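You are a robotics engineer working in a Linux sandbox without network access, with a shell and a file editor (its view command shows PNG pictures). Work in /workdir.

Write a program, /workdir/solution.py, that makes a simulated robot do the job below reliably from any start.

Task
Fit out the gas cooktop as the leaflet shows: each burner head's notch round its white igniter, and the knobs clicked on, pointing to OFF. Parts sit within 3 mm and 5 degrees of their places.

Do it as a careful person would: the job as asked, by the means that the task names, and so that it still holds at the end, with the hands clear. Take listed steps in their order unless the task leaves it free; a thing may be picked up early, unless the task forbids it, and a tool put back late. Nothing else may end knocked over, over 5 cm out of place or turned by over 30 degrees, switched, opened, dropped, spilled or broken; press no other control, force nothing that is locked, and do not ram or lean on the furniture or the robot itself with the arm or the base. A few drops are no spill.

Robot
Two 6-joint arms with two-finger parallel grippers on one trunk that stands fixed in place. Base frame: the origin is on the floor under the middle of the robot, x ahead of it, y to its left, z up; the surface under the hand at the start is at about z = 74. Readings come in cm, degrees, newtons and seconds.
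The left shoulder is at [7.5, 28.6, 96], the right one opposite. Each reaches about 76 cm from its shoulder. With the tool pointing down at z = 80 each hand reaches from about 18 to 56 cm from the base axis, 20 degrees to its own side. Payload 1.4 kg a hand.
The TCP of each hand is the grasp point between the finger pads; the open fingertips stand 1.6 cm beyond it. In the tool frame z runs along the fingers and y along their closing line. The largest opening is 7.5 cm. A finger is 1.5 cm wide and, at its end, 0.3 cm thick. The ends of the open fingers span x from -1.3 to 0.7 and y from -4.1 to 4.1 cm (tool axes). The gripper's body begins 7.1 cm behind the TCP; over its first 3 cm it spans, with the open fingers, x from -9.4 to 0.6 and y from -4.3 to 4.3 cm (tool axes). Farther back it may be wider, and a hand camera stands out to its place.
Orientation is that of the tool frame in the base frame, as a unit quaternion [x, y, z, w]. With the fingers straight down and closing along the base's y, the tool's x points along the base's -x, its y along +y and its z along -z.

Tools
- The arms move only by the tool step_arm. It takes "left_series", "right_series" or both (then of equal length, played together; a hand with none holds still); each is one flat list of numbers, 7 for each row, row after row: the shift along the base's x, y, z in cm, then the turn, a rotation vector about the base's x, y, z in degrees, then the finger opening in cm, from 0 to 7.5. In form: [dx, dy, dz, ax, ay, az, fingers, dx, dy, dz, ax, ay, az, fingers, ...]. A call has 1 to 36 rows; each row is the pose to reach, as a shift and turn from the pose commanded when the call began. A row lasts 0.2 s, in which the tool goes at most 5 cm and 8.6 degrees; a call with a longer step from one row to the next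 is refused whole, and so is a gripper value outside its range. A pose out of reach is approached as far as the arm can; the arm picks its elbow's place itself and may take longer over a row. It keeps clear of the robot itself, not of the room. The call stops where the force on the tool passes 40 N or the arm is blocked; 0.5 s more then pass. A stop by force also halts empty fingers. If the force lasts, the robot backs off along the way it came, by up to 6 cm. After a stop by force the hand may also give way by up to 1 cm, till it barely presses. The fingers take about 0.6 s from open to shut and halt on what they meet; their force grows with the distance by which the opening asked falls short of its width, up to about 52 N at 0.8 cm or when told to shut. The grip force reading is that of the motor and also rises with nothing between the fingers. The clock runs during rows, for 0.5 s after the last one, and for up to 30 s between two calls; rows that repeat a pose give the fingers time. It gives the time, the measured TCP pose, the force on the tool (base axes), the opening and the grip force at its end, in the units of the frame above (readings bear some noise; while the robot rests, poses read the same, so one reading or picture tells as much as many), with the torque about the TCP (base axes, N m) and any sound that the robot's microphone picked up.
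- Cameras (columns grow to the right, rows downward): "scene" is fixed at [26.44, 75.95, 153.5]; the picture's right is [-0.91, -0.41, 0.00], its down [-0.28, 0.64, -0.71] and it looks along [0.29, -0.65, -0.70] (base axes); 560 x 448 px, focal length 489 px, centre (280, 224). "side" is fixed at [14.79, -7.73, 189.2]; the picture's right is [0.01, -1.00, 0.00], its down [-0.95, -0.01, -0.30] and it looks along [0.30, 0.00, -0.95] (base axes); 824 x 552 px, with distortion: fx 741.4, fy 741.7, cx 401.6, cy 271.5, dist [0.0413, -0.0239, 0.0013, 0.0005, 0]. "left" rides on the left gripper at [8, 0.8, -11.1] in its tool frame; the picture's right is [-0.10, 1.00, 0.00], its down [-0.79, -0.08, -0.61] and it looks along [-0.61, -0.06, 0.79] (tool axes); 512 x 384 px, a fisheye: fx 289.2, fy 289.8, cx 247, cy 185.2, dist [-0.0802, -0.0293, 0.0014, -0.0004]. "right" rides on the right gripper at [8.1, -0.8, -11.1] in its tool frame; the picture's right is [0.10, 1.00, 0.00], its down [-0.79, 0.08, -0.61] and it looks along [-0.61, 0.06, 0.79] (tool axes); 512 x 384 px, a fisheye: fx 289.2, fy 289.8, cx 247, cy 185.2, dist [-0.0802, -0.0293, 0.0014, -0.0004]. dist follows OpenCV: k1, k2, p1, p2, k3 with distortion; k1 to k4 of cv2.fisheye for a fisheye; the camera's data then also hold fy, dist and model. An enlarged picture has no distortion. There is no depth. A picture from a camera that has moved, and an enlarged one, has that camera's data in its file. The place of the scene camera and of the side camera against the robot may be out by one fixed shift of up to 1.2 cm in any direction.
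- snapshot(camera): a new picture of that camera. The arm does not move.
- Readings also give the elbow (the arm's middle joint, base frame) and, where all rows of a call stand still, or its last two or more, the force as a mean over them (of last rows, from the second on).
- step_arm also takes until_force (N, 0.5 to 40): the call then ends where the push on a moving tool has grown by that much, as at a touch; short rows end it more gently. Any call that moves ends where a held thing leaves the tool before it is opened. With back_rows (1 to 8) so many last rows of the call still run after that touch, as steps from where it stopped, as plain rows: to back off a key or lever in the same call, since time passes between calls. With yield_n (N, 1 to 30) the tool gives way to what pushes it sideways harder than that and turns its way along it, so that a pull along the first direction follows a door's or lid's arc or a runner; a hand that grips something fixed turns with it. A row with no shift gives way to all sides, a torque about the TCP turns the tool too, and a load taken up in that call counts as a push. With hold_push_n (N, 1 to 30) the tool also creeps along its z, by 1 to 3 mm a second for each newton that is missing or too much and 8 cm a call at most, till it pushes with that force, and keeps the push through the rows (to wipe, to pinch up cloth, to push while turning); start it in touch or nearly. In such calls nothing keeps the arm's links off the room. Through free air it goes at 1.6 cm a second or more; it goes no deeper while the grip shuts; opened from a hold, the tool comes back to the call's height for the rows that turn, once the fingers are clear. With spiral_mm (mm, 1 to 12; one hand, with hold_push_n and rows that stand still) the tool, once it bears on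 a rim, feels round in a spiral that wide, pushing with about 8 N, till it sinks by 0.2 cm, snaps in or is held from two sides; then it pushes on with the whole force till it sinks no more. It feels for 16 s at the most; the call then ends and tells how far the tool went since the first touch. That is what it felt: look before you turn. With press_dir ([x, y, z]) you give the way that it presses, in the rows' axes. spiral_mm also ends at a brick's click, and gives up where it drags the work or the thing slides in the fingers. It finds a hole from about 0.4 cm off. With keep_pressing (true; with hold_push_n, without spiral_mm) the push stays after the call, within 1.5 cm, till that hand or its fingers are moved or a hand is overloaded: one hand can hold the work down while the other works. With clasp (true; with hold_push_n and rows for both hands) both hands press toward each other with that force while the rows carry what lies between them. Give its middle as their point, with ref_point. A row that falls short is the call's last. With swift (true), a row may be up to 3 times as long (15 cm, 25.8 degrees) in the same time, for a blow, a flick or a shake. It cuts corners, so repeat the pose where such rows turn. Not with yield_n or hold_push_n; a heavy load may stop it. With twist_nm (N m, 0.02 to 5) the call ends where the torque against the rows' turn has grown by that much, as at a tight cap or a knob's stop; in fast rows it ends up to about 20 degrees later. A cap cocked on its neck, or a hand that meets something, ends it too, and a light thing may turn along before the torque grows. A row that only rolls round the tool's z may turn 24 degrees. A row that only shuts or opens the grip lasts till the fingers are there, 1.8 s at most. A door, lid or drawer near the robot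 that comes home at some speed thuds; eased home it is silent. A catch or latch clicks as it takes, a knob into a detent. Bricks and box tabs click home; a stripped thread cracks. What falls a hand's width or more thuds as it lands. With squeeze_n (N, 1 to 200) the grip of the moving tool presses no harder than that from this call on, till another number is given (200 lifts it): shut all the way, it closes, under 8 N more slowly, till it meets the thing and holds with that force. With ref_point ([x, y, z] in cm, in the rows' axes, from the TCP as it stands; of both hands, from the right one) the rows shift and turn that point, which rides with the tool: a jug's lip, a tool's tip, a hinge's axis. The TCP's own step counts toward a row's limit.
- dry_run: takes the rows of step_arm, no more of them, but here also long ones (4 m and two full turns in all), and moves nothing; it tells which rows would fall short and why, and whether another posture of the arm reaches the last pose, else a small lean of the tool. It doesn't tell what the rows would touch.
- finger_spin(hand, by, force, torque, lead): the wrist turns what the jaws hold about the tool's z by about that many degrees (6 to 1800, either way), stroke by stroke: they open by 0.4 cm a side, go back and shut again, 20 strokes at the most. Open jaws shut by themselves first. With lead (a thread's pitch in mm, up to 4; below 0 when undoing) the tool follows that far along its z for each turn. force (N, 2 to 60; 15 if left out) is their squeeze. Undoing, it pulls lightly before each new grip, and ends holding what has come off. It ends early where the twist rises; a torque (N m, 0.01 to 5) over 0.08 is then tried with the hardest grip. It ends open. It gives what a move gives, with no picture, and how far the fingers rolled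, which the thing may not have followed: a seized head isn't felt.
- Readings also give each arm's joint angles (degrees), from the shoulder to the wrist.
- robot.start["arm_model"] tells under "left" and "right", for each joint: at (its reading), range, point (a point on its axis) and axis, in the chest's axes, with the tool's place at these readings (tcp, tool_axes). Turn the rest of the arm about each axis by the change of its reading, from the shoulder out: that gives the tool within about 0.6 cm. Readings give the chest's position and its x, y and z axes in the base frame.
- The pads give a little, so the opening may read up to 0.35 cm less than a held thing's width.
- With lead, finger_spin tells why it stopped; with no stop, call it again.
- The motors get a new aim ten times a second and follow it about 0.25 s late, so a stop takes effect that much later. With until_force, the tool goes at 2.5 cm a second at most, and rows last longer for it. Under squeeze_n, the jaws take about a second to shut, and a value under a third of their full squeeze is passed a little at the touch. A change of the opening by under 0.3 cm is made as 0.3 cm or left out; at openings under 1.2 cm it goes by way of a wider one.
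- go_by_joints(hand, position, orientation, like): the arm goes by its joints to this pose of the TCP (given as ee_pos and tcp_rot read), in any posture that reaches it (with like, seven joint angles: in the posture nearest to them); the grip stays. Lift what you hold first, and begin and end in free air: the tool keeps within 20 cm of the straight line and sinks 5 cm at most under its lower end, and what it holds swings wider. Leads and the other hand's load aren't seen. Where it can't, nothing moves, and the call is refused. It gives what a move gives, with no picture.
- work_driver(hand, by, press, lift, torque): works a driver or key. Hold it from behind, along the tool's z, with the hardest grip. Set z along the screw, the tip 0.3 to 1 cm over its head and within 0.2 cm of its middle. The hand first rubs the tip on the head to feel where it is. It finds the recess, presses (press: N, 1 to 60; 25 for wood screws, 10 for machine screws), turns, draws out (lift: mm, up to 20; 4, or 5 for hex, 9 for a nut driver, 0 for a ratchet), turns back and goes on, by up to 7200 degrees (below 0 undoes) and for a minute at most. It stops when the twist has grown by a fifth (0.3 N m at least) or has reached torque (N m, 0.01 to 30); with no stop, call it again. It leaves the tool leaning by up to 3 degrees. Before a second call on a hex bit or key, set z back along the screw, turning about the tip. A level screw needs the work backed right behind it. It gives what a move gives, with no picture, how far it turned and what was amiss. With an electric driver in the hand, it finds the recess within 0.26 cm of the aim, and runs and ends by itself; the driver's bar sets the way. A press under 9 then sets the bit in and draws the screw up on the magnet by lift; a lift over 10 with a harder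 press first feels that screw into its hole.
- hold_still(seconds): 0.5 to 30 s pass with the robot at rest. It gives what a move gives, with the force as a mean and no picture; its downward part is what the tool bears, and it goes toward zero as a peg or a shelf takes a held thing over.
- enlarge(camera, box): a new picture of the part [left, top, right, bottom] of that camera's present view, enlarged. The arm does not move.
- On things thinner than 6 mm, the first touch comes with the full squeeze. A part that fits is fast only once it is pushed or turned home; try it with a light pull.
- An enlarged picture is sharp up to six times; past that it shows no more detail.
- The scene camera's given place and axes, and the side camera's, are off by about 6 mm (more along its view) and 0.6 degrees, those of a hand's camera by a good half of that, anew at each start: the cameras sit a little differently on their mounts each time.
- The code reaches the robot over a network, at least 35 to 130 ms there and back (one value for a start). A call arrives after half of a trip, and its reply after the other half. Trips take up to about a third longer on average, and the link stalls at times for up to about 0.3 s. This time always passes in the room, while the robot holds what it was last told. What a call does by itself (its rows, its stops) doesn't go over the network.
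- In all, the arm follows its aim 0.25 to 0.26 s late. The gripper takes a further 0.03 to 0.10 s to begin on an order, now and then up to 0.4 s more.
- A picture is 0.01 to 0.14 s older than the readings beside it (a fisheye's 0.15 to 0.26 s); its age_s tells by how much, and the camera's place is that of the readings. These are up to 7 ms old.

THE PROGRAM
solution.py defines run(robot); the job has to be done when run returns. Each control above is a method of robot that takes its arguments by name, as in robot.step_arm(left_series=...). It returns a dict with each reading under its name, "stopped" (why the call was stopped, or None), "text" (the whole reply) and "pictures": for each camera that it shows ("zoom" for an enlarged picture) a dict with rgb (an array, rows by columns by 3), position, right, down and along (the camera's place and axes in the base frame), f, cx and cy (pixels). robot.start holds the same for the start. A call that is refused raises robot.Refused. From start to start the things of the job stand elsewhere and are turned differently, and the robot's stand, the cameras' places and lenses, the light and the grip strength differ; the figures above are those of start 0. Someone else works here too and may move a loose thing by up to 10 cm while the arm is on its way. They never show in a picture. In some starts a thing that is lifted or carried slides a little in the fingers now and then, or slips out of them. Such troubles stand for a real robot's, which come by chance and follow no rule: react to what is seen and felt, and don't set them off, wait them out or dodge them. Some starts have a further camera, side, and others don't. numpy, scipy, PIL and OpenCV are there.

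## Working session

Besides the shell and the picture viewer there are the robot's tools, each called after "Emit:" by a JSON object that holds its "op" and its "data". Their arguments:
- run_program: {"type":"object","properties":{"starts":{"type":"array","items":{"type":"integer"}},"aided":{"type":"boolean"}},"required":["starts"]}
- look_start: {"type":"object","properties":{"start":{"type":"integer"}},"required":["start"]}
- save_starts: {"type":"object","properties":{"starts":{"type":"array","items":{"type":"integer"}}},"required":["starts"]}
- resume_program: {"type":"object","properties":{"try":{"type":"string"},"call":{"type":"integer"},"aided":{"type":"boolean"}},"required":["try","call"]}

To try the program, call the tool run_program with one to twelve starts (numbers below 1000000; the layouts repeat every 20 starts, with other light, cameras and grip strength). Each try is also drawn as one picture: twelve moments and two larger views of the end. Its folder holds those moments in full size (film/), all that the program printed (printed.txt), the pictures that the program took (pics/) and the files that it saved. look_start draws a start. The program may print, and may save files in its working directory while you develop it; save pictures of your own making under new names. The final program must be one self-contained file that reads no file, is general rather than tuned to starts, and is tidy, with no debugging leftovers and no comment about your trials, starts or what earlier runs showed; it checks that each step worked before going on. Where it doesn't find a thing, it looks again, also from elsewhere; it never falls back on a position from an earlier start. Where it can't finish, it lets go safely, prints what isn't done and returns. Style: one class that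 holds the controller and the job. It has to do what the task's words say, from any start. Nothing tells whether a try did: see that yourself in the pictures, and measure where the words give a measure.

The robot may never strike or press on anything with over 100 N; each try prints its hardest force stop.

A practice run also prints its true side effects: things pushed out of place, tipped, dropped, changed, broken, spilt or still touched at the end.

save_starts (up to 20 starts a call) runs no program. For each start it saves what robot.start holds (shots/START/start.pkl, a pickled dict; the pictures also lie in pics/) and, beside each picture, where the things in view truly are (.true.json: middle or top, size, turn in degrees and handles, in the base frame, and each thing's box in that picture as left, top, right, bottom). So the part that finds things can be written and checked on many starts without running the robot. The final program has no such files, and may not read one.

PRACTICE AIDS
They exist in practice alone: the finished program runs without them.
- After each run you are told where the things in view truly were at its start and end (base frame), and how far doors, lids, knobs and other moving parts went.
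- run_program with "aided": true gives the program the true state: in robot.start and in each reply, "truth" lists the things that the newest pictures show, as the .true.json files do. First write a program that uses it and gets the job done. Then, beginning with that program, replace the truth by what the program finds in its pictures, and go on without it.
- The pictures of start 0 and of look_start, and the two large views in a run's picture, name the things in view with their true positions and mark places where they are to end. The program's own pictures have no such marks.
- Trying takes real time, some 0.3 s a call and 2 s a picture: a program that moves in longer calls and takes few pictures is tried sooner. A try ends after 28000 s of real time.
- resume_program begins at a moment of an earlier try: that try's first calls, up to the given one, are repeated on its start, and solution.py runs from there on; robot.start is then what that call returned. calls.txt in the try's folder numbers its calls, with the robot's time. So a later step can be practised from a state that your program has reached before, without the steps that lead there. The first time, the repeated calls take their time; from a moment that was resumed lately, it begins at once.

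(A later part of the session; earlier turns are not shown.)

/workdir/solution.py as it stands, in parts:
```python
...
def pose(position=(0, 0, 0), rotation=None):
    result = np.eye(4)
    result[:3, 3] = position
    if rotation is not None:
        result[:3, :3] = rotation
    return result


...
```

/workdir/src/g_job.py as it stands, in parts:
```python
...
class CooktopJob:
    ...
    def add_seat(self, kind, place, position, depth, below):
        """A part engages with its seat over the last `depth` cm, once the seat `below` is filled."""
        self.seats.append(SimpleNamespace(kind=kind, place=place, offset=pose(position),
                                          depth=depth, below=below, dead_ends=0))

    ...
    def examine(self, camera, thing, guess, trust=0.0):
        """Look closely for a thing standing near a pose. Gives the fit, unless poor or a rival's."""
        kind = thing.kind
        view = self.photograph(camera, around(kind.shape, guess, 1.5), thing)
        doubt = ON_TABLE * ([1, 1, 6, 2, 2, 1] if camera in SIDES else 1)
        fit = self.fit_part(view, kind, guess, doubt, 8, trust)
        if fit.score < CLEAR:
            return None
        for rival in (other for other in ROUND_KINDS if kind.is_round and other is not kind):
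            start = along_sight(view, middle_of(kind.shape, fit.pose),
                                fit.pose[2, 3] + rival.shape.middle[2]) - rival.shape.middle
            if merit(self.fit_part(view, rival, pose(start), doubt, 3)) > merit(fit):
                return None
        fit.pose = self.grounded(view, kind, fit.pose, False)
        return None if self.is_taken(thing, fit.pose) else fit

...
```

```bash
cd /workdir && sed -n 420,790p src/g_job.py
```

```text
        kept = []
        for fit in sorted(fits, key=lambda fit: -fit.likeness):
            least = kept[0].likeness - ALIKE if kept else ALIKE
            if (fit.likeness > least and not self.is_taken(part, fit.pose)
                    and leans_otherwise(fit.pose, [other.pose for other in kept])):
                kept.append(fit)
        return kept

    def is_taken(self, thing, frame):
        """Tell whether another part is known to be in a place; a part may lie on a seated one."""
        middle = middle_of(thing.kind.shape, frame)
        return any(norm(middle - middle_of(other.kind.shape, other.pose)) < 2
                   for other in self.parts if other is not thing and other.pose is not None
                   and not other.lost and (other.kind is thing.kind or not other.seat))

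    def leads(self, plans, thing):
        """The few places where a thing is likeliest to be, each as a list of its likeliest poses.

        Less is asked of a match where the plate hides a share of the thing.
        """
        shape, matches, places = thing.kind.shape, [], []
        for centre, plan in plans:
            frames = [resting(shape, centre, each) for each in postures(thing.kind, thing.fallen)]
            for score, frame in scan(plan, shape, frames, 12.5, 8, streaks=not thing.fallen):
                share = self.hidden_by_plate(plan.frame, apply(frame, shape.points[::5]))
                matches.append((score / (1 - 0.7 * share * (share < 0.85)), frame))
        barred = blocks_of(self.leaflet)
        if not thing.fallen:
            barred = np.vstack([barred, blocks_of(self.cooktop)[:1]])
        for score, frame in sorted(matches, key=lambda match: -match[0])[:1500]:
            middle = middle_of(shape, frame)
            same = [poses for poses in places if norm(middle_of(shape, poses[0]) - middle) < 2.2]
            if same:
                if len(same[0]) < 6 and leans_otherwise(frame, same[0]):
                    same[0].append(frame)
            elif (len(places) < 7 and (score > 0.15 or not places)
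                  and gaps(middle, barred)[0].min() > 0 and not self.is_taken(thing, frame)):
                places.append([frame])
        return places

    def seek(self, camera, plans, thing):
        """Follow up the leads for a thing, and note where it is. Tells whether it was found."""
        best = []
        for poses in self.leads(plans, thing):
            if not thing.fallen:
                best = list(filter(None, [self.examine(camera, thing, poses[0])]))
            else:
                best = max(best, self.examine_fallen(camera, thing, poses),
                           key=lambda fits: fits[0].likeness if fits else 0)
            if best and (not thing.fallen or best[0].likeness > 2 * ALIKE):
                break
        if best:
            thing.pose, thing.trust, thing.lost = best[0].pose, best[0].trust, False
            thing.postures = best
        return bool(best)

    def survey(self, camera, centres, things):
        """Seek things in a camera's view of square tiles. Gives those that were not found."""
        plans = [(centre, plan_view(self.photograph(camera, square(centre, 19)), centre, 24, 10))
                 for centre in centres if self.in_view(camera, centre)]
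        for _, plan in plans:
            self.mark_known(plan, things)
        return [thing for thing in things if not self.seek(camera, plans, thing)]

    def lookout(self, hand, heading, tilt):
        """Raise a hand to where its camera overlooks the table."""
        heading *= SIDES[hand]
        self.take_turn(hand)
        place = shoulder(hand) + turn(UP * heading) @ [32, 0, 8]
        self.travel(hand, tool_pose(place, heading, tilt))

    def search(self, things):
        """Seek things all over the table, with one camera after another."""
        self.park(*SIDES)
        for camera in self.room_cameras:
            if things and (camera in self.registered or self.register(camera)):
                things = self.survey(camera, TILES, things)
        for heading, tilt in ((-35, 40), (10, 40), (-40, 5), (15, 5)):
            for hand in SIDES:
                if any(thing is not self.strip for thing in things):
                    self.lookout(hand, heading, tilt)
                    self.register(hand)
                    things = self.survey(hand, TILES, things)
        for thing in things:
            thing.fallen = True

    def overseers(self):
        return [camera for camera in self.room_cameras if camera in self.registered]

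    def unconfirmed(self, parts):
        """Those parts that no room camera sees where they are thought to be."""
        for camera in self.overseers():
            known = [part for part in parts if not part.lost]
            if known:
                view = self.photograph(camera, np.vstack([around(part.kind.shape, part.pose, 2)
                                                          for part in known]))
            for part in known:
                view.screens = self.screens(camera, part)
                shape = part.kind.shape
                fit = refine(view, shape, part.pose, part.pose, ON_TABLE)
                if fit.score > 0.45 or (part.fallen and likeness(view, shape, fit.pose) > ALIKE):
                    parts = [other for other in parts if other is not part]
        return parts

    def check_table(self):
        """Make sure that the loose parts still lie where they were, and seek those that do not."""
        doubtful = self.unconfirmed(self.loose_parts())
        if doubtful and self.parked != set(SIDES):
            self.park(*SIDES)
            doubtful = self.unconfirmed(doubtful)
        for part in doubtful:
            place = [(*part.pose[:2, 3], TABLE)]
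            if all(self.survey(camera, place, [part]) for camera in self.overseers()) and part.lost:
                part.pose = None
        missing = [part for part in self.parts if part.pose is None]
        if missing:
            self.search(missing)
        for part, camera in itertools.product(self.loose_parts(), self.overseers()[::-1]):
            if part.trust < TRUSTED and not part.fallen:
                fit = self.examine(camera, part, part.pose, part.trust)
                if fit and fit.trust > part.trust:
                    part.pose, part.trust = fit.pose, fit.trust

    def check_seats(self):
        """With the hands clear, make sure that the topmost parts still sit in their seats."""
        self.park(*SIDES)
        covered = [seat.below for seat in self.seats
                   if self.is_filled(seat) and seat.kind is not GRATE]
        topmost = [part for part in self.parts
                   if part.seat and all(part.seat is not seat for seat in covered)]
        for part in topmost if self.overseers() else ():
            if self.unconfirmed([part]):
                part.seat, part.lost, part.fallen = None, True, True

    def sight_cooktop(self, hand, doubt, view=None):
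        """Measure the hand against the cooktop, in a new or a given view; tell if that worked."""
        view = view or self.photograph(hand)
        view.screens = self.screens(hand, self.cooktop)
        fit = find(view, COOKTOP.shape, self.cooktop.pose, doubt, 100 if doubt is ROUGH else 8)
        if fit.score < 0.4 or fit.count < 40:
            return False
        self.correct_arm(hand, fit.pose, self.cooktop.pose)
        return True

    def hidden_by_plate(self, camera_pose, points):
        """The share of some points that the cooktop hides from a camera."""
        back = inverse(self.cooktop.pose)
        return hidden(COOKTOP_BODY, apply(back, points), apply(back, camera_pose[:3, 3])).mean()

    def behind_plate(self, hand, part):
        points = apply(part.pose, part.kind.shape.points)
        return self.hidden_by_plate(self.camera_pose(hand), points) > 0.5

    def sight_part(self, hand, part, doubts, limit=1.0):
        """Measure the hand against a part at rest; tell if it is seen within `limit` of its place.

        A part on the cooktop is itself measured against the cooktop.
        """
        kind, before, looks = part.kind, part.pose, []
        on_cooktop = self.over_cooktop(before)
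        for doubt in doubts:
            margin = max(0.3 + 2.5 * doubt[0], 2.2 * on_cooktop)
            view = self.photograph(hand, around(kind.shape, before, margin), part)
            fit = self.fit_part(view, kind, before, doubt, 20 if doubt is FINE else 100, part.trust)
            if convincing(fit, before) and (on_cooktop or norm((fit.pose - before)[:2, 3]) < limit):
                looks.append((fit, view))
            if fit.score > CLEAR:
                break
        if not looks:
            return False
        fit, view = max(looks, key=lambda look: look[0].score)
        part.pose, part.trust, in_tool = fit.pose, fit.trust, inverse(self.tool(hand)) @ fit.pose
        if on_cooktop and (self.sight_cooktop(hand, FINE, view) or self.sight_cooktop(hand, ROUGH)):
            part.pose = self.tool(hand) @ in_tool
            return True
        if part.fallen:
            part.pose = shifted(fit.pose, middle_of(kind.shape, before - fit.pose))
        else:
            part.pose = before @ level_pose((0, 0, 0), yaw_of(inverse(before) @ fit.pose))
        self.correct_arm(hand, fit.pose, part.pose)
        return True

    def inspect(self, hand, part):
        """Let a hand's camera choose among the ways in which a fallen part may lie."""
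        kind = part.kind
        view = self.photograph(hand, around(kind.shape, part.pose, 4.5), part)
        for posture in part.postures:
            fit = self.fit_part(view, kind, posture.pose, 1.5 * ROUGH, 80)
            posture.likeness += likeness(view, kind.shape, fit.pose)
        best = max(part.postures, key=lambda posture: posture.likeness)
        part.pose, part.trust, part.postures = best.pose, best.trust, []

    def sight_held(self, seat_pose=None):
        """Measure how the held part sits in the fingers. Gives the view that was used."""
        self.check_grip()
        part, guess, tool = self.held, self.held_pose(), self.tool(self.held.hand)
        points = around(part.kind.shape, guess, 0.8)
        if seat_pose is not None:
            points = np.vstack([points, around(part.kind.shape, seat_pose, 2.2)])
        view = self.photograph(part.hand, points, part)
        fit = self.fit_part(view, part.kind, guess, IN_GRIP, 25, part.trust)
        if not convincing(fit, guess):
            wide = self.photograph(part.hand, around(part.kind.shape, guess, 2.5), part)
            tips = shifted(tool, 1.2 * tool[:3, 2])
            swung = [tips @ pose(rotation=turn([0, angle, 0])) @ inverse(tips) @ guess
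                     for angle in range(-90, 91, 30)]
            fit = max((self.fit_part(wide, part.kind, each, 2.5 * IN_GRIP, 150, part.trust)
                       for each in swung), key=lambda fit: fit.score)
        if not convincing(fit, guess):
            raise RuntimeError(f"the {part.kind.name} is not seen in the fingers")
        part.grasp, part.trust = inverse(fit.pose) @ tool, fit.trust
        return view

    def sight_both(self, goal):
        """Measure the held part and the cooktop in one view; tell if the cooktop was seen."""
        view, hand = self.sight_held(goal), self.held.hand
        return self.sight_cooktop(hand, CLOSE, view) or self.sight_cooktop(hand, ROUGH)

    # ----- Planning -------------------------------------------------------------------------

    def seat_pose(self, seat):
        return self.cooktop.pose @ seat.offset

    def is_filled(self, seat):
        return any(part.seat is seat for part in self.parts)

    def loose_parts(self):
        return [part for part in self.parts if part.pose is not None and not part.seat]

    def tool_costs(self, opening, centre, tools, blocks):
        """What speaks against tool poses at a part whose foot is at `centre`; first axis: hand."""
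        room = np.array([np.minimum(*(joint_room(hand, self.as_read(
            pose(UP * rise) @ tools, self.error_near(hand, pose(centre)))) for rise in (0, 4)))
            for hand in SIDES])
        beside, above = gaps(centre, blocks)
        under = (norm(blocks[:, :2] - centre[:2]) < 2.9) & (blocks[:, 2] == 0) & (above > -2.1)
        reached = room.max(0) > 0
        free = np.zeros(tools.shape[:-2])
        free[reached] = clearance(tools[reached], opening, blocks[(beside < 22) & ~under])
        costs = 10 * np.exp((3 - np.maximum(room, 0)) / 8) + 10 * np.exp((0.3 - free) / 0.35)
        costs += 40 * (room < 3) + 10 * (free < 0.3)
        return np.where((room > 0) & (free > 0.15), costs, np.inf)

    def grasp_costs(self, kind, frame, blocks):
        """What speaks against each grasp on a part in this pose: by hand, grip, heading, tilt."""
        return self.tool_costs(opening_for(kind), frame[:3, 3], frame @ grasps_of(kind)[0], blocks)

    def pick_costs(self, part, blocks, grasps=None):
        """As grasp_costs, for a part where it lies; failed grasps count against their like."""
        grasps, costs = grasps_of(part.kind) if grasps is None else (grasps, 0)
        tools, opening = part.pose @ grasps, opening_for(part.kind, grasps.reshape(-1, 4, 4)[0])
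        costs = costs + self.tool_costs(opening, part.pose[:3, 3], tools, blocks)
        for hand, tool in part.failed_grasps:
            costs[list(SIDES).index(hand)] += 8 * np.exp(-(pose_distance(tools, tool) / 4) ** 2)
        slant = abs(tools[..., 2, 1])
        return np.where(slant < (0.2 if part.kind.is_round else 0.4), costs + 20 * slant, np.inf)

    @staticmethod
    def free_spots(kind, blocks):
        radius = norm(outline_points(kind)).max()
        return [spot for spot in np.array(FREE_SPOTS)
                if spot[0] > 24 + radius and gaps(spot, blocks[:-1])[0].min() > radius + 2.5]

    def plan(self, part, seat, direct=True):
        """The next carry of a part: into its seat, or to a spot where it can be gripped anew."""
        kind, blocks, goal = part.kind, self.obstacles([part]), self.seat_pose(seat)
        grasps, grasp_cost = grasps_of(kind)
        source = self.pick_costs(part, blocks)
        if not np.isfinite(source).any():
            return self.plan_righting(part, blocks)
        best = SimpleNamespace(cost=np.inf)

        def by_turn(frame, steps):
            costs = self.grasp_costs(kind, frame, blocks)
            return np.array([np.roll(costs, -step, axis=-2) for step in steps])

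        def consider(costs, goals, final):
            index = np.unravel_index(np.argmin(costs), costs.shape)
            if costs[index] < best.cost:
                vars(best).update(cost=costs[index], part=part, goal=goals[index[0]], final=final,
                                  hand=list(SIDES)[index[1]], grasp=grasps[index[2:]])

        steps = [yaw // 10 for yaw in kind.yaws or HEADINGS]
        target = by_turn(goal, steps) + seating_costs(kind)
        if direct:
            consider(source + target, goal @ TURNS[steps], True)
        detour = 7 + 10 * part.set_downs
        for spot in self.free_spots(kind, blocks) if best.cost > detour + 2 else ():
            table = by_turn(pose(spot), range(len(TURNS)))
            rest = np.minimum((table + target.min(0) + grasp_cost).min((1, 2, 3, 4), keepdims=True),
                              60 + norm(spot - [36, 0, TABLE]))
            way = norm(spot - part.pose[:3, 3]) + norm(spot - goal[:3, 3])
            consider(source + table + rest + detour + 0.03 * way, pose(spot) @ TURNS, False)
        return best if np.isfinite(best.cost) else self.plan_righting(part, blocks)

    def plan_set_down(self, part, hand, grasp):
        """Where a part, gripped like this, is best put on the table, as nearly upright as may be.

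        A part that has to be left on its side needs room to roll. A head that is let go just short
        of that rocks over onto its top.
        """
        kind, blocks = part.kind, self.obstacles([part])
        rotations = [np.eye(3)] + [(tool_pose((0, 0, 0), 0, tilt) @ inverse(grasp))[:3, :3]
                                   for tilt in np.arange(-47.5, 60, 5) if kind.is_round]
        frames = np.array([TURNS @ resting(kind.shape, (0, 0, 0), each) for each in rotations])
        leans = np.degrees(np.arccos(frames[..., 2, 2].clip(-1, 1)))
        best = SimpleNamespace(cost=np.inf)
        for spot in self.free_spots(kind, blocks):
            goals = pose(spot) @ frames
            costs = self.tool_costs(opening_for(kind, grasp), spot, goals @ grasp, blocks)
            costs = costs[list(SIDES).index(hand)] + 0.5 * leans
            costs += 20 * (abs(leans - 83) < 7) * bool(kind.shape.notch)
            room = min(gaps(spot, blocks[:-1])[0].min(), 50 - abs(spot[1]))
            costs += 2 * (leans > 50) * max(0, 13 - room)
            costs += 0.1 * (norm(spot - part.pose[:3, 3]) + abs(spot[0] - 36))
            index = np.unravel_index(np.argmin(costs), costs.shape)
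            if costs[index] < best.cost:
                best = SimpleNamespace(cost=costs[index], part=part, goal=goals[index],
                                       final=False, hand=hand, grasp=grasp)
        return best

    def plan_righting(self, part, blocks):
        """A carry that turns a fallen part toward upright, or takes it to where that can be done."""
        best = SimpleNamespace(cost=np.inf)
        for by_faces in (False, True) if part.kind.is_round and lean_of(part.pose) > 8 else ():
            grasps = level_grasps(part.kind, part.pose, by_faces)
            if len(grasps) == 0:
                continue
            for hand, costs in zip(SIDES, self.pick_costs(part, blocks, grasps)):
                index = np.argmin(costs + 30 * np.arccos(-grasps[:, 2, 2].clip(-1, 1)))
                if costs[index] < best.cost:
                    move = self.plan_set_down(part, hand, grasps[index])
                    move.cost += costs[index]
                    best = min(best, move, key=lambda move: move.cost)
        return best

    def plan_clearing(self, part):
        return self.plan(part, next(seat for seat in self.seats if seat.kind is part.kind), False)

    def next_move(self, seat):
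        """The carry that best serves to fill a seat."""
        parts = [part for part in self.loose_parts() if part.kind is seat.kind]
        others = [part for part in self.loose_parts() if part.kind is not seat.kind]
        twins = [other for other in self.seats
                 if other.kind is seat.kind and other is not seat and not self.is_filled(other)]

        def ease(part, leave_out=(), added=np.zeros((0, 7))):
            blocks = np.vstack([added, self.obstacles([part, *leave_out])])
            return self.pick_costs(part, blocks).min()

        def rank(part):
            ways = [norm((part.pose - self.seat_pose(each))[:3, 3]) for each in (seat, *twins)]
            return ways[0] - sum(ways[1:]) - 50 * self.over_cooktop(part.pose)

        def gets_walled_in(part):
            filling = blocks_of(SimpleNamespace(kind=seat.kind, pose=self.seat_pose(seat)))
            return (gaps(part.pose[:3, 3], filling)[0].min() < 6
                    or ease(part, added=filling) > ease(part) + 10)

        moves = itertools.chain(
            (self.plan_clearing(other) for other in others
             if not other.set_downs and gets_walled_in(other)),
            (self.plan(part, seat) for part in sorted(parts, key=rank)),
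            (self.plan_clearing(other) for part in parts for other in others
             if ease(part, [other]) < ease(part)))
        return next((move for move in moves if np.isfinite(move.cost)), None)

    # ----- Handling -------------------------------------------------------------------------

    def aim(self, hand, part, doubts, limit=1.0):
        """Measure the hand against the part that it is to take, or else against the cooktop."""
```

```bash
cd /workdir && sed -n 790,1129p src/g_job.py
```

```text
        """Measure the hand against the part that it is to take, or else against the cooktop."""
        before, was_fallen = part.pose, part.fallen
        if self.behind_plate(hand, part):
            if not any(self.sight_cooktop(hand, doubt) for doubt in doubts) and doubts[0] is ROUGH:
                raise RuntimeError(f"nothing near the {part.kind.name} can be seen")
            return
        if len(part.postures) > 1:
            self.inspect(hand, part)
        part.fallen = part.fallen and (lean_of(part.pose) > 1 or self.over_cooktop(part.pose))
        if not self.sight_part(hand, part, doubts, limit):
            part.fallen = was_fallen
            self.lose_sight_of(part)
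            raise RuntimeError(f"the {part.kind.name} is not where it was")
        if norm(turn_of(inverse(before)[:3, :3] @ part.pose[:3, :3])) > 15:
            raise RuntimeError(f"the {part.kind.name} is turned otherwise than it seemed")

    def vantages(self, hand, part):
        """Poses, drawn back or leaning less, that show a part lying below the hand camera's view."""
        tool = self.tool(hand)
        below, _, ahead = apply(inverse(tool), middle_of(part.kind.shape, part.pose))
        if below < 4.5 or self.behind_plate(hand, part):
            return []
        back = tool[:3, 0] * [1, 1, 0]
        nod = np.degrees(np.arctan2(below, ahead) - np.arcsin(3 / np.hypot(below, ahead)))
        frames = (shifted(tool, (below - 3) * back / (back @ back)),
                  tool @ pose(rotation=turn([0, nod, 0])))
        return [frame for frame in frames if joint_room(hand, frame) > 3]

    def approach(self, hand, part, grasp):
        """Bring the open fingers over a part, and take a first look at it."""
        self.take_turn(hand)
        self.set_opening(hand, opening_for(part.kind, grasp))
        part.failed_grasps.append((hand, part.pose @ grasp))
        self.travel(hand, part.pose @ grasp)
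        vantages = self.vantages(hand, part)
        if vantages:
            self.travel(hand, vantages[0])
        self.aim(hand, part, (ROUGH, 1.8 * ROUGH), 2 + len(part.failed_grasps))
        if vantages:
            self.travel(hand, part.pose @ grasp)

    def pick(self, hand, part, grasp):
        """Bring the fingers down round a part by sight, and grip it."""
        for _ in range(3):
            top = height_span(part.kind.shape, part.pose)[1]
            over = UP * (top + 0.7 - tips_of(part.pose @ grasp))
            self.come_down(hand, shifted(part.pose @ grasp, over))
            self.aim(hand, part, (FINE, ROUGH))
            if pose_distance(self.tool(hand), shifted(part.pose @ grasp, over)) < 0.35:
                break
        self.go(hand, part.pose @ grasp, until_force=15)
        self.aim(hand, part, (FINE, ROUGH))
        for _ in range(2):
            miss = (part.pose @ grasp - self.tool(hand))[:3, 3]
            if abs(miss[2]) > 0.12 or norm(miss) > 0.25:
                self.nudge(hand, miss)
        if pose_distance(self.tool(hand), part.pose @ grasp) > 0.7:
            raise RuntimeError(f"the fingers do not get round the {part.kind.name}")
        tucked_away = self.behind_plate(hand, part)
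        if tucked_away:
            self.sink(hand, min(0.4, self.tip_height(hand) - part.pose[2, 3] - 0.35))
        part.hand, part.grasp = hand, inverse(part.pose) @ self.tool(hand)
        self.held, part.postures, part.mirages = part, [], []
        self.set_opening(hand, 0.0)
        self.check_grip()
        self.draw_out(hand, tucked_away)
        self.sight_held()

    def draw_out(self, hand, tucked_away):
        """Slide the held part clear of the plate's overhanging edge, and lift it past that."""
        frame = inverse(self.cooktop.pose) @ self.held_pose()
        outline = apply(frame, outline_points(self.held.kind))
        x, y, half_x, half_y = COOKTOP.blocks[0, :4]
        offsets = outline[:, :2] - [x, y]
        outside = abs(offsets) - [half_x, half_y]
        point = np.argmin(outside.max(1))
        axis, way = np.argmax(outside[point]), max(0, 0.8 - outside[point].max())
        if (way or tucked_away) and not self.over_cooktop(self.held_pose()):
            away = self.cooktop.pose[:3, axis] * np.sign(offsets[point, axis])
            start = shifted(self.tool(hand), way * away)
            for rise, nod in ((0.3, 1), (0.4, 1), (1.8, 3), (3.0, 5), (4.5, 6)):
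                goal = shifted(start, rise * UP) @ pose(rotation=turn([0, -nod * tucked_away, 0]))
                self.go(hand, goal, until_force=12)

    def has_grip(self):
        width = width_in(self.held.kind, self.held.grasp)
        return max(width - 0.7, 0.2) < self.reading[self.held.hand + "_gripper_width"] < width + 0.3

    def check_grip(self):
        if not self.has_grip():
            raise RuntimeError(f"the {self.held.kind.name} is not in the fingers")

    def release(self):
        """Let go of the held part where it is, and draw the fingers up off it."""
        part, hand = self.held, self.held.hand
        part.pose, self.held = self.held_pose(), None
        self.set_opening(hand, opening_for(part.kind, part.grasp))
        self.raise_tips(hand, height_span(part.kind.shape, part.pose)[1] + 1.5)

    def tip_height(self, hand):
        return tips_of(self.tool(hand))

    def raise_tips(self, hand, height):
        for _ in range(4):
            if self.tip_height(hand) > height - 0.6:
                return
            goal = shifted(self.tool(hand), UP * (height - self.tip_height(hand)))
            self.roam(hand, self.way_to(hand, goal))
        raise RuntimeError(f"the {hand} hand does not rise")

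    def force(self, hand):
        return np.array(self.reading[hand + "_contact_force"])

    def sink(self, hand, way):
        """Lower the hand in steps. Tells whether it went all the way; if not, it eases off."""
        top, rest, asked, sunk = self.read_pose(hand)[2, 3], self.force(hand), 0.0, 0.0
        while sunk < way - 0.06:
            step, before = np.clip(way - sunk + 0.08, 0.25, 0.5), sunk
            self.nudge(hand, -step * UP)
            asked, sunk = asked + step, top - self.read_pose(hand)[2, 3]
            push = norm(self.force(hand) - rest)
            stalls = sunk - before < step / 2 and (push > 9 or asked - sunk > 0.6)
            if stalls or push > 15 or norm(self.force(hand)) > 25:
                self.nudge(hand, UP * max(0.1, asked - sunk - 0.1))
                return False
        return True

    def set_down(self, spot):
        """Stand the held part on the table, whose height is found by touch."""
        part, hand = self.held, self.held.hand
        self.check_room(spot)
        self.travel(hand, spot @ part.grasp)
        self.sight_held()
        self.check_room(spot)
        self.come_down(hand, shifted(spot @ part.grasp, UP * 1.6))
        if self.sink(hand, 8):
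            raise RuntimeError("the table does not take the part's weight")
        self.sight_held()
        landed = self.held_pose()
        foot = height_span(part.kind.shape, landed)[0]
        self.correct_arm(hand, landed, shifted(landed, UP * (TABLE - foot)))
        self.release()
        part.pose = level_pose((*part.pose[:2, 3], TABLE), yaw_of(part.pose))
        part.set_downs += 1
        part.failed_grasps.clear()
        part.lost = part.fallen = lean_of(spot) > 8 or not self.sight_part(hand, part, [FINE])

    def line_up(self, goal, height):
        """Bring the held part to a height straight over its goal, by sight."""
        part = self.held
        for attempt in range(6):
            target = matched(part.kind, goal, self.held_pose())
            self.check_room(target)
            over = UP * (height + 0.3 * (attempt == 0))
            self.come_down(part.hand, shifted(target @ part.grasp, over))
            if not self.sight_both(goal):
                raise RuntimeError("the cooktop is not seen past the held part")
            rise = self.held_pose()[2, 3] - goal[2, 3]
            miss = misfit(part.kind, self.held_pose(), shifted(target, UP * rise))
            if miss < (0.09 if part.kind.is_round else 0.16) + 0.03 * attempt:
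                return
        if miss > 0.45:
            raise RuntimeError(f"the {part.kind.name} cannot be lined up")

    def check_room(self, goal):
        """A part that has shifted in the fingers may leave arm or gripper no room at its goal."""
        part, tool = self.held, goal @ self.held.grasp
        blocks = self.obstacles([part])
        aside = (norm(blocks[:, :2] - goal[:2, 3]) > 2.9) | (blocks[:, 2] > 0)
        room = joint_room(part.hand, self.as_read(tool, self.error_near(part.hand, tool)))
        if room < -8 or clearance(tool, width_in(part.kind, part.grasp), blocks[aside]) <= 0:
            raise RuntimeError(f"the {part.kind.name} has shifted too far in the fingers")

    def lower(self, goal):
        """Lower the held part onto its goal as far as it follows; give how high it stays."""
        self.sink(self.held.hand, self.held_pose()[2, 3] - goal[2, 3])
        self.sight_both(goal)
        return self.held_pose()[2, 3] - goal[2, 3]

    def press_home(self, goal):
        """Push the held knob down, a little harder each time, till it clicks; then ease off."""
        hand = self.held.hand
        top, way = self.read_pose(hand)[2, 3], 0.0
        while "snap" not in str(self.sounds) and way < 5:
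            step = 0.35 if norm(self.force(hand)) < 18 else 0.15
            way += step
            if not self.attempt(self.nudge, hand, -step * UP):
                break
        else:
            self.nudge(hand, UP * max(0, way - (top - self.read_pose(hand)[2, 3]) / 2))
        if "snap" not in str(self.sounds):
            if not self.sight_both(goal) or self.held_pose()[2, 3] - goal[2, 3] > 0.08:
                raise RuntimeError("the knob does not click on")

    def insert(self, seat, goal):
        """Put the held part into its seat by sight, let go, and look how it sits."""
        part, hand = self.held, self.held.hand
        self.check_room(goal)
        self.travel(hand, goal @ part.grasp)
        self.sight_held()
        if part.trust < SEEN:
            raise RuntimeError(f"it is not seen how the {part.kind.name} is turned")
        if not (self.sight_cooktop(hand, ROUGH) or self.sight_cooktop(hand, 1.8 * ROUGH)):
            raise RuntimeError("the cooktop is not seen past the held part")
        for _ in range(3):
            self.line_up(goal, seat.depth + 0.35)
            self.sounds.clear()
            if self.lower(goal) < (0.8 if part.kind is KNOB else 0.2):
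                break
            self.raise_tips(hand, self.tip_height(hand) + seat.depth + 1)
        else:
            part.trust = 0.0
            raise RuntimeError(f"the {part.kind.name} does not go in")
        if part.kind is KNOB:
            self.press_home(goal)
        self.release()
        part.lost = part.fallen = not self.sight_part(hand, part, (FINE, ROUGH))
        self.note_seated(part, seat)

    def note_seated(self, part, seat):
        """Count a part as seated if it was last seen within the job's tolerances of its place."""
        for yaw in seat.kind.yaws or [0]:
            goal = matched(seat.kind, self.seat_pose(seat) @ level_pose((0, 0, 0), yaw), part.pose)
            if (part.kind is seat.kind and not part.lost
                    and misfit(part.kind, part.pose, goal) < 0.28
                    and abs(yaw_of(inverse(goal) @ part.pose)) < 4):
                part.seat, part.fallen = seat, False

    def put_aside(self):
        part = self.held
        part.pose = self.held_pose()
        move = self.plan_set_down(part, part.hand, part.grasp)
        if np.isfinite(move.cost):
            self.set_down(move.goal)

    def recover(self):
        """After a step went wrong: put down what is held, and draw the hands clear of the work."""
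        if self.held and self.has_grip():
            self.attempt(self.put_aside)
        if self.held:
            self.attempt(self.give_up_held)
        for hand in SIDES:
            if hand not in self.parked:
                self.attempt(self.back_off, hand)

    def give_up_held(self):
        """Let go of a part that has slipped or cannot be carried on, as low down as may be."""
        part = self.held
        part.lost = part.fallen = True
        if self.reading[part.hand + "_gripper_width"] > 0.2:
            self.attempt(self.sink, part.hand, 20)
            self.release()
        else:
            part.pose, self.held = self.held_pose(), None

    def back_off(self, hand):
        """Rise over whatever lies near, even a part that has fallen on top of it."""
        beside, above = gaps(self.tool(hand)[:3, 3], self.obstacles())
        near = self.tool(hand)[2, 3] - above[beside < 5].min()
        self.raise_tips(hand, min(near, TABLE + 12) + 3)

    # ----- The job --------------------------------------------------------------------------

    def attempt(self, step, *arguments):
        """Run a step and tell whether it went through."""
        try:
            step(*arguments)
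        except (RuntimeError, ValueError, cv2.error, self.robot.Refused) as trouble:
            print("Trouble:", trouble)
            return False
        return True

    def insist(self, step, *arguments):
        """Run a step, and again after recovering if it fails. Tells whether it went through."""
        for _ in range(3):
            if self.attempt(step, *arguments):
                return True
            self.recover()
        return False

    def prepare(self):
        """Calibrate the cameras and find the cooktop, the parts and what stands in the way."""
        for hand in SIDES:
            self.calibrate_camera(hand)
            self.park(hand)
        for camera in self.room_cameras:
            self.take_bearings(camera)
        for hand in SIDES:
            for heading, tilt in ((-35, 45), (-25, 30), (-45, 55)):
                self.lookout(hand, heading, tilt)
                if self.take_bearings(hand):
                    break
        for thing in (self.cooktop, self.leaflet):
            if thing.pose is None:
                raise RuntimeError(f"the {thing.kind.name} was not found")
        self.search([thing for thing in (self.strip, *self.parts) if thing.pose is None])

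    def carry(self, seat):
        """Make the carry that best serves to fill a seat."""
        self.check_table()
        move = self.next_move(seat)
        if move is None:
            seat.dead_ends += 1
            for part in self.loose_parts():
                if part.kind is seat.kind:
                    self.lose_sight_of(part)
            raise RuntimeError(f"no {seat.kind.name} is within reach for {seat.place}")
        self.approach(move.hand, move.part, move.grasp)
        self.note_seated(move.part, seat)
        if not move.part.seat:
            self.pick(move.hand, move.part, move.grasp)
            if move.final:
                self.insert(seat, move.goal)
            else:
                self.set_down(move.goal)

    def fill(self, seat):
        seat.dead_ends = 0
        for _ in range(12):
            if self.is_filled(seat) or seat.dead_ends == 3:
                return
            if not self.attempt(self.carry, seat):
                self.recover()

    def run(self):
        for _ in range(2 if self.insist(self.prepare) else 0):
            for seat in self.seats:
                if seat.below is None or self.is_filled(seat.below):
                    self.fill(seat)
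            self.insist(self.check_seats)
            if all(part.seat for part in self.parts):
                return
        self.insist(self.park, *SIDES)
        for seat in self.seats:
            if not self.is_filled(seat):
                print(f"Not done: {seat.place} has no {seat.kind.name}.")


def run(robot):
    CooktopJob(robot).run()
```

```bash
cd /workdir && cp -r src tmp/src_028 && python3 - <<'E'
p='src/g_job.py'
s=open(p).read()
for a,b in [
 ('"""A part engages with its seat over the last `depth` cm, once the seat `below` is filled."""',
  '"""A part engages over the last `depth` cm of its way; the seat `below` is filled first."""'),
 ('"""Look closely for a thing standing near a pose. Gives the fit, unless poor or a rival\'s."""',
  '"""Look closely for a thing standing near a pose. Gives the fit, if good and its own."""'),
 ('"""A carry that turns a fallen part toward upright, or takes it to where that can be done."""',
  '"""A carry that turns a fallen part toward upright, or takes it where that can be done."""'),
 ('"""Poses, drawn back or leaning less, that show a part lying below the hand camera\'s view."""',
  '"""Poses, drawn back or leaning less, that show a part below the hand camera\'s view."""'),
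]:
    assert s.count(a)==1,a
    s=s.replace(a,b)
open(p,'w').write(s)
E
./build.sh && awk 'length>100 {print FILENAME": "FNR": "length}' solution.py; python3 -c "import solution" && sed -n 1,260p solution.py
```

```text
2154 solution.py
"""Fit out a gas cooktop: burner heads, flame rings, caps, grates and knobs, in the leaflet's order.

Parts and cooktop are located by fitting their edges in camera pictures. The hand camera measures
the hand against the work before every grasp and the held part against its seat before every
placement, so that neither the arms' nor the cameras' calibration has to be trusted.
Lengths are in cm, poses are 4 x 4 matrices, and angles are in degrees unless stated.
"""
import itertools
from types import SimpleNamespace

import cv2
import numpy as np
from scipy.spatial import ConvexHull
from scipy.spatial.transform import Rotation


# ---------------------------------------------------------------------------------------------
# Rigid motions
# ---------------------------------------------------------------------------------------------

UP = np.array([0.0, 0.0, 1.0])


def pose(position=(0, 0, 0), rotation=None):
    result = np.eye(4)
    result[:3, 3] = position
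    if rotation is not None:
        result[:3, :3] = rotation
    return result


def turn(vector):
    """Rotation matrix of a rotation vector in degrees."""
    return cv2.Rodrigues(np.radians(np.asarray(vector, float)))[0]


def turn_of(rotation):
    return Rotation.from_matrix(rotation).as_rotvec(degrees=True)


def level_pose(position, yaw=0.0):
    return pose(position, turn(UP * yaw))


def inverse(frame):
    return pose(-frame[:3, :3].T @ frame[:3, 3], frame[:3, :3].T)


def apply(frame, points):
    return np.asarray(points, float) @ frame[:3, :3].T + frame[:3, 3]


def shifted(frame, shift):
    return pose(frame[:3, 3] + shift, frame[:3, :3])


def norm(vectors):
    return np.sqrt(np.sum(np.square(vectors), axis=-1))


def wrap(angle, period=360.0):
    return (angle + period / 2) % period - period / 2


def yaw_of(frame):
    return np.degrees(np.arctan2(frame[1, 0] - frame[0, 1], frame[0, 0] + frame[1, 1]))


def lean_of(frame):
    return np.degrees(np.arccos(np.clip(frame[2, 2], -1, 1)))


def leans_otherwise(frame, others):
    return all(other[:3, 2] @ frame[:3, 2] < 0.9 for other in others)


def swing(start, end):
    """The shortest rotation that takes one unit vector to another."""
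    axis = np.cross(start, end)
    return turn(axis / max(norm(axis), 1e-9) * np.degrees(np.arctan2(norm(axis), start @ end)))


def blend(start, end, share):
    rotation = turn_of(end[:3, :3] @ start[:3, :3].T)
    return pose(start[:3, 3] + (end - start)[:3, 3] * share, turn(rotation * share) @ start[:3, :3])


def pose_distance(first, second):
    """How far poses are apart, in cm; a turn counts as the way of a point 5 cm from its axis."""
    difference = first - second
    return np.hypot(norm(difference[..., :3, 3]), 3.5 * norm(norm(difference[..., :3, :3])))


def square(centre, half):
    return np.asarray(centre) + [(x, y, 0) for x in (-half, half) for y in (-half, half)]

# ---------------------------------------------------------------------------------------------
# Shapes and the edges that they show
# ---------------------------------------------------------------------------------------------

RING = np.array([turn(UP * angle)[0] for angle in range(0, 360, 30)])


def make_shape(lathes=(), solids=(), lines=(), notch=None):
    """Build a shape.

    lathes: (x, y, profile) with a profile of (radius, z) corners, turned about a vertical axis.
    solids: convex bodies, each given by its corners; they only hide edges.
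    lines: straight edges as pairs of points.
    notch: (root radius, half width) of a slot cut into the lathes on their -x side.
    """
    circles, cones = [], []
    for x, y, profile in lathes:
        circles += [(x, y, r, z) for r, z in profile if r > 0]
        cones += [(x, y, *a, *b) for a, b in zip(profile, profile[1:])]
    shape = SimpleNamespace(circles=np.array(circles, float).reshape(-1, 4),
                            cones=np.array(cones, float).reshape(-1, 6),
                            solids=[hull_solid(corners) for corners in solids],
                            lines=np.array(lines, float).reshape(-1, 2, 3), notch=notch)
    rims = [RING * r + [x, y, z] for x, y, r, z in circles]
    shape.points = np.vstack([*rims, *shape.lines, *solids])
    shape.corners = box_corners(shape.points.min(0), shape.points.max(0))
    shape.middle = shape.corners.mean(0)
    return shape


def box_corners(low, high):
    return np.array(list(itertools.product(*zip(low, high))), float)


def box_edges(low, high):
    return [(a, b) for a, b in itertools.combinations(box_corners(low, high), 2)
            if np.sum(a != b) == 1]


def hull_solid(corners):
    faces = np.unique(ConvexHull(corners).equations.round(6), axis=0)
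    return faces[:, :3], -faces[:, 3]


def around(shape, frame, margin):
    """Points that enclose a shape, with a margin."""
    half = shape.corners[-1] - shape.middle
    if len(shape.circles) and np.ptp(shape.circles[:, :2], axis=0).max() == 0:
        rim, rise = shape.middle + RING * (half + margin), UP * (half[2] + margin / 2)
        return apply(frame, np.vstack([rim - rise, rim + rise]))
    return apply(frame, box_corners(shape.corners[0] - margin, shape.corners[-1] + margin))


def height_span(shape, frame):
    heights = apply(frame, shape.points)[:, 2]
    return heights.min(), heights.max()


def resting(shape, point, rotation):
    """The pose in which a shape, turned as given, stands on level ground at a point."""
    frame = pose(-rotation @ shape.middle * [1, 1, 0], rotation)
    return shifted(frame, point - UP * height_span(shape, frame)[0])


def middle_of(shape, frame):
    return apply(frame, shape.middle)


def turned_over(shape, frame):
    return frame @ pose(2 * shape.middle * UP, turn([180, 0, 0]))


def polygon_edges(corners):
    return list(zip(corners, corners[1:] + corners[:1]))


def in_notch(shape, x, y):
    root, half_width = shape.notch
    return (x < 0.01 - root) & (np.abs(y) < half_width + 0.01)


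def hidden(shape, points, eye, slack=0.03):
    """Tell for each point whether the shape lies between it and the eye (in the shape's frame)."""
    rays = eye - points
    length = norm(rays)[:, None]
    rays = rays / length
    result = np.zeros(len(points), bool)
    with np.errstate(divide="ignore", invalid="ignore"):
        if len(shape.cones):
            cx, cy, r0, z0, r1, z1 = shape.cones.T
            px, py, pz = points[:, :1] - cx, points[:, 1:2] - cy, points[:, 2:] - z0
            dx, dy, dz = rays[:, :1], rays[:, 1:2], rays[:, 2:]
            flat = z0 == z1
            slope = np.where(flat, 0, (r1 - r0) / (z1 - z0))
            radius, growth = r0 + slope * pz, slope * dz
            a = dx * dx + dy * dy - growth * growth
            b = px * dx + py * dy - radius * growth
            root = np.sqrt(b * b - a * (px * px + py * py - radius * radius))
            for sign in (-1, 1):
                way = np.where(flat, -pz / dz, (sign * root - b) / a)
                x, y = px + way * dx, py + way * dy
                share = np.where(flat, (np.hypot(x, y) - r0) / (r1 - r0),
                                 (pz + way * dz) / (z1 - z0))
                hit = (way > slack) & (way < length) & (share >= 0) & (share <= 1)
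                if shape.notch:
                    hit &= ~in_notch(shape, x, y)
                result |= hit.any(1)
        for normals, offsets in shape.solids:
            rate = rays @ normals.T + 1e-12
            way = (offsets - points @ normals.T) / rate
            enter = np.where(rate < 0, way, 0).max(1)
            leave = np.where(rate > 0, way, length).min(1)
            result |= leave > np.maximum(enter, 0) + slack
    return result


def cone_outlines(cones, eye):
    """The straight lines along which the eye sees the cones' sides turn away."""
    cx, cy, r0, z0, r1, z1 = cones[np.abs(cones[:, 3] - cones[:, 5]) > 0.1].T
    cosine = (r0 + (r1 - r0) / (z1 - z0) * (eye[2] - z0)) / np.hypot(eye[0] - cx, eye[1] - cy)
    lines = []
    for sign in (-1, 1):
        angle = np.arctan2(eye[1] - cy, eye[0] - cx) + sign * np.arccos(np.clip(cosine, -1, 1))
        ends = [np.c_[cx + r * np.cos(angle), cy + r * np.sin(angle), z]
                for r, z in ((r0, z0), (r1, z1))]
        lines.append(np.stack(ends, 1)[np.abs(cosine) < 1])
    return np.concatenate(lines)


def spread(lengths, spacing, least):
    """Evenly spaced samples on several curves: each one's curve and its share of that curve."""
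    counts = np.maximum(least, np.round(lengths / spacing)).astype(int)
    index, firsts = np.repeat(np.arange(len(counts)), counts), np.cumsum(counts) - counts
    return index, (np.arange(len(index)) - firsts[index] + 0.5) / counts[index]


def edge_samples(shape, eye, pixel, spacing):
    """Points and tangents on all edges, about `spacing` pixels apart; a pixel spans `pixel` rad."""
    x, y, r, z = shape.circles.T
    index, share = spread(2 * np.pi * r / norm(np.c_[x, y, z] - eye), spacing * pixel, 10)
    cos, sin = np.cos(2 * np.pi * share), np.sin(2 * np.pi * share)
    points = np.c_[x[index] + r[index] * cos, y[index] + r[index] * sin, z[index]]
    tangents = np.c_[-sin, cos, 0 * cos]
    lines = np.concatenate([cone_outlines(shape.cones, eye), shape.lines])
    along = lines[:, 1] - lines[:, 0]
    sight = lines.mean(1) - eye
    index, share = spread(norm(np.cross(along, sight)) / norm(sight) ** 2, spacing * pixel, 0)
    turned = len(points) + np.searchsorted(index, len(lines) - len(shape.lines))
    points = np.vstack([points, lines[index, 0] + along[index] * share[:, None]])
    tangents = np.vstack([tangents, along[index] / norm(along[index])[:, None]])
    keep = np.ones(len(points), bool)
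    if shape.notch:
        keep[:turned] = ~in_notch(shape, points[:turned, 0], points[:turned, 1])
    return points[keep], tangents[keep]


# ---------------------------------------------------------------------------------------------
# Fitting shapes to pictures
# ---------------------------------------------------------------------------------------------

YAWS = np.arange(0, 360, 2.0)
CLEAR = 0.5    # the share of its edges by which a thing is seen beyond doubt
ALIKE = 0.33   # the likeness by which a thing is known that lies any way up
```

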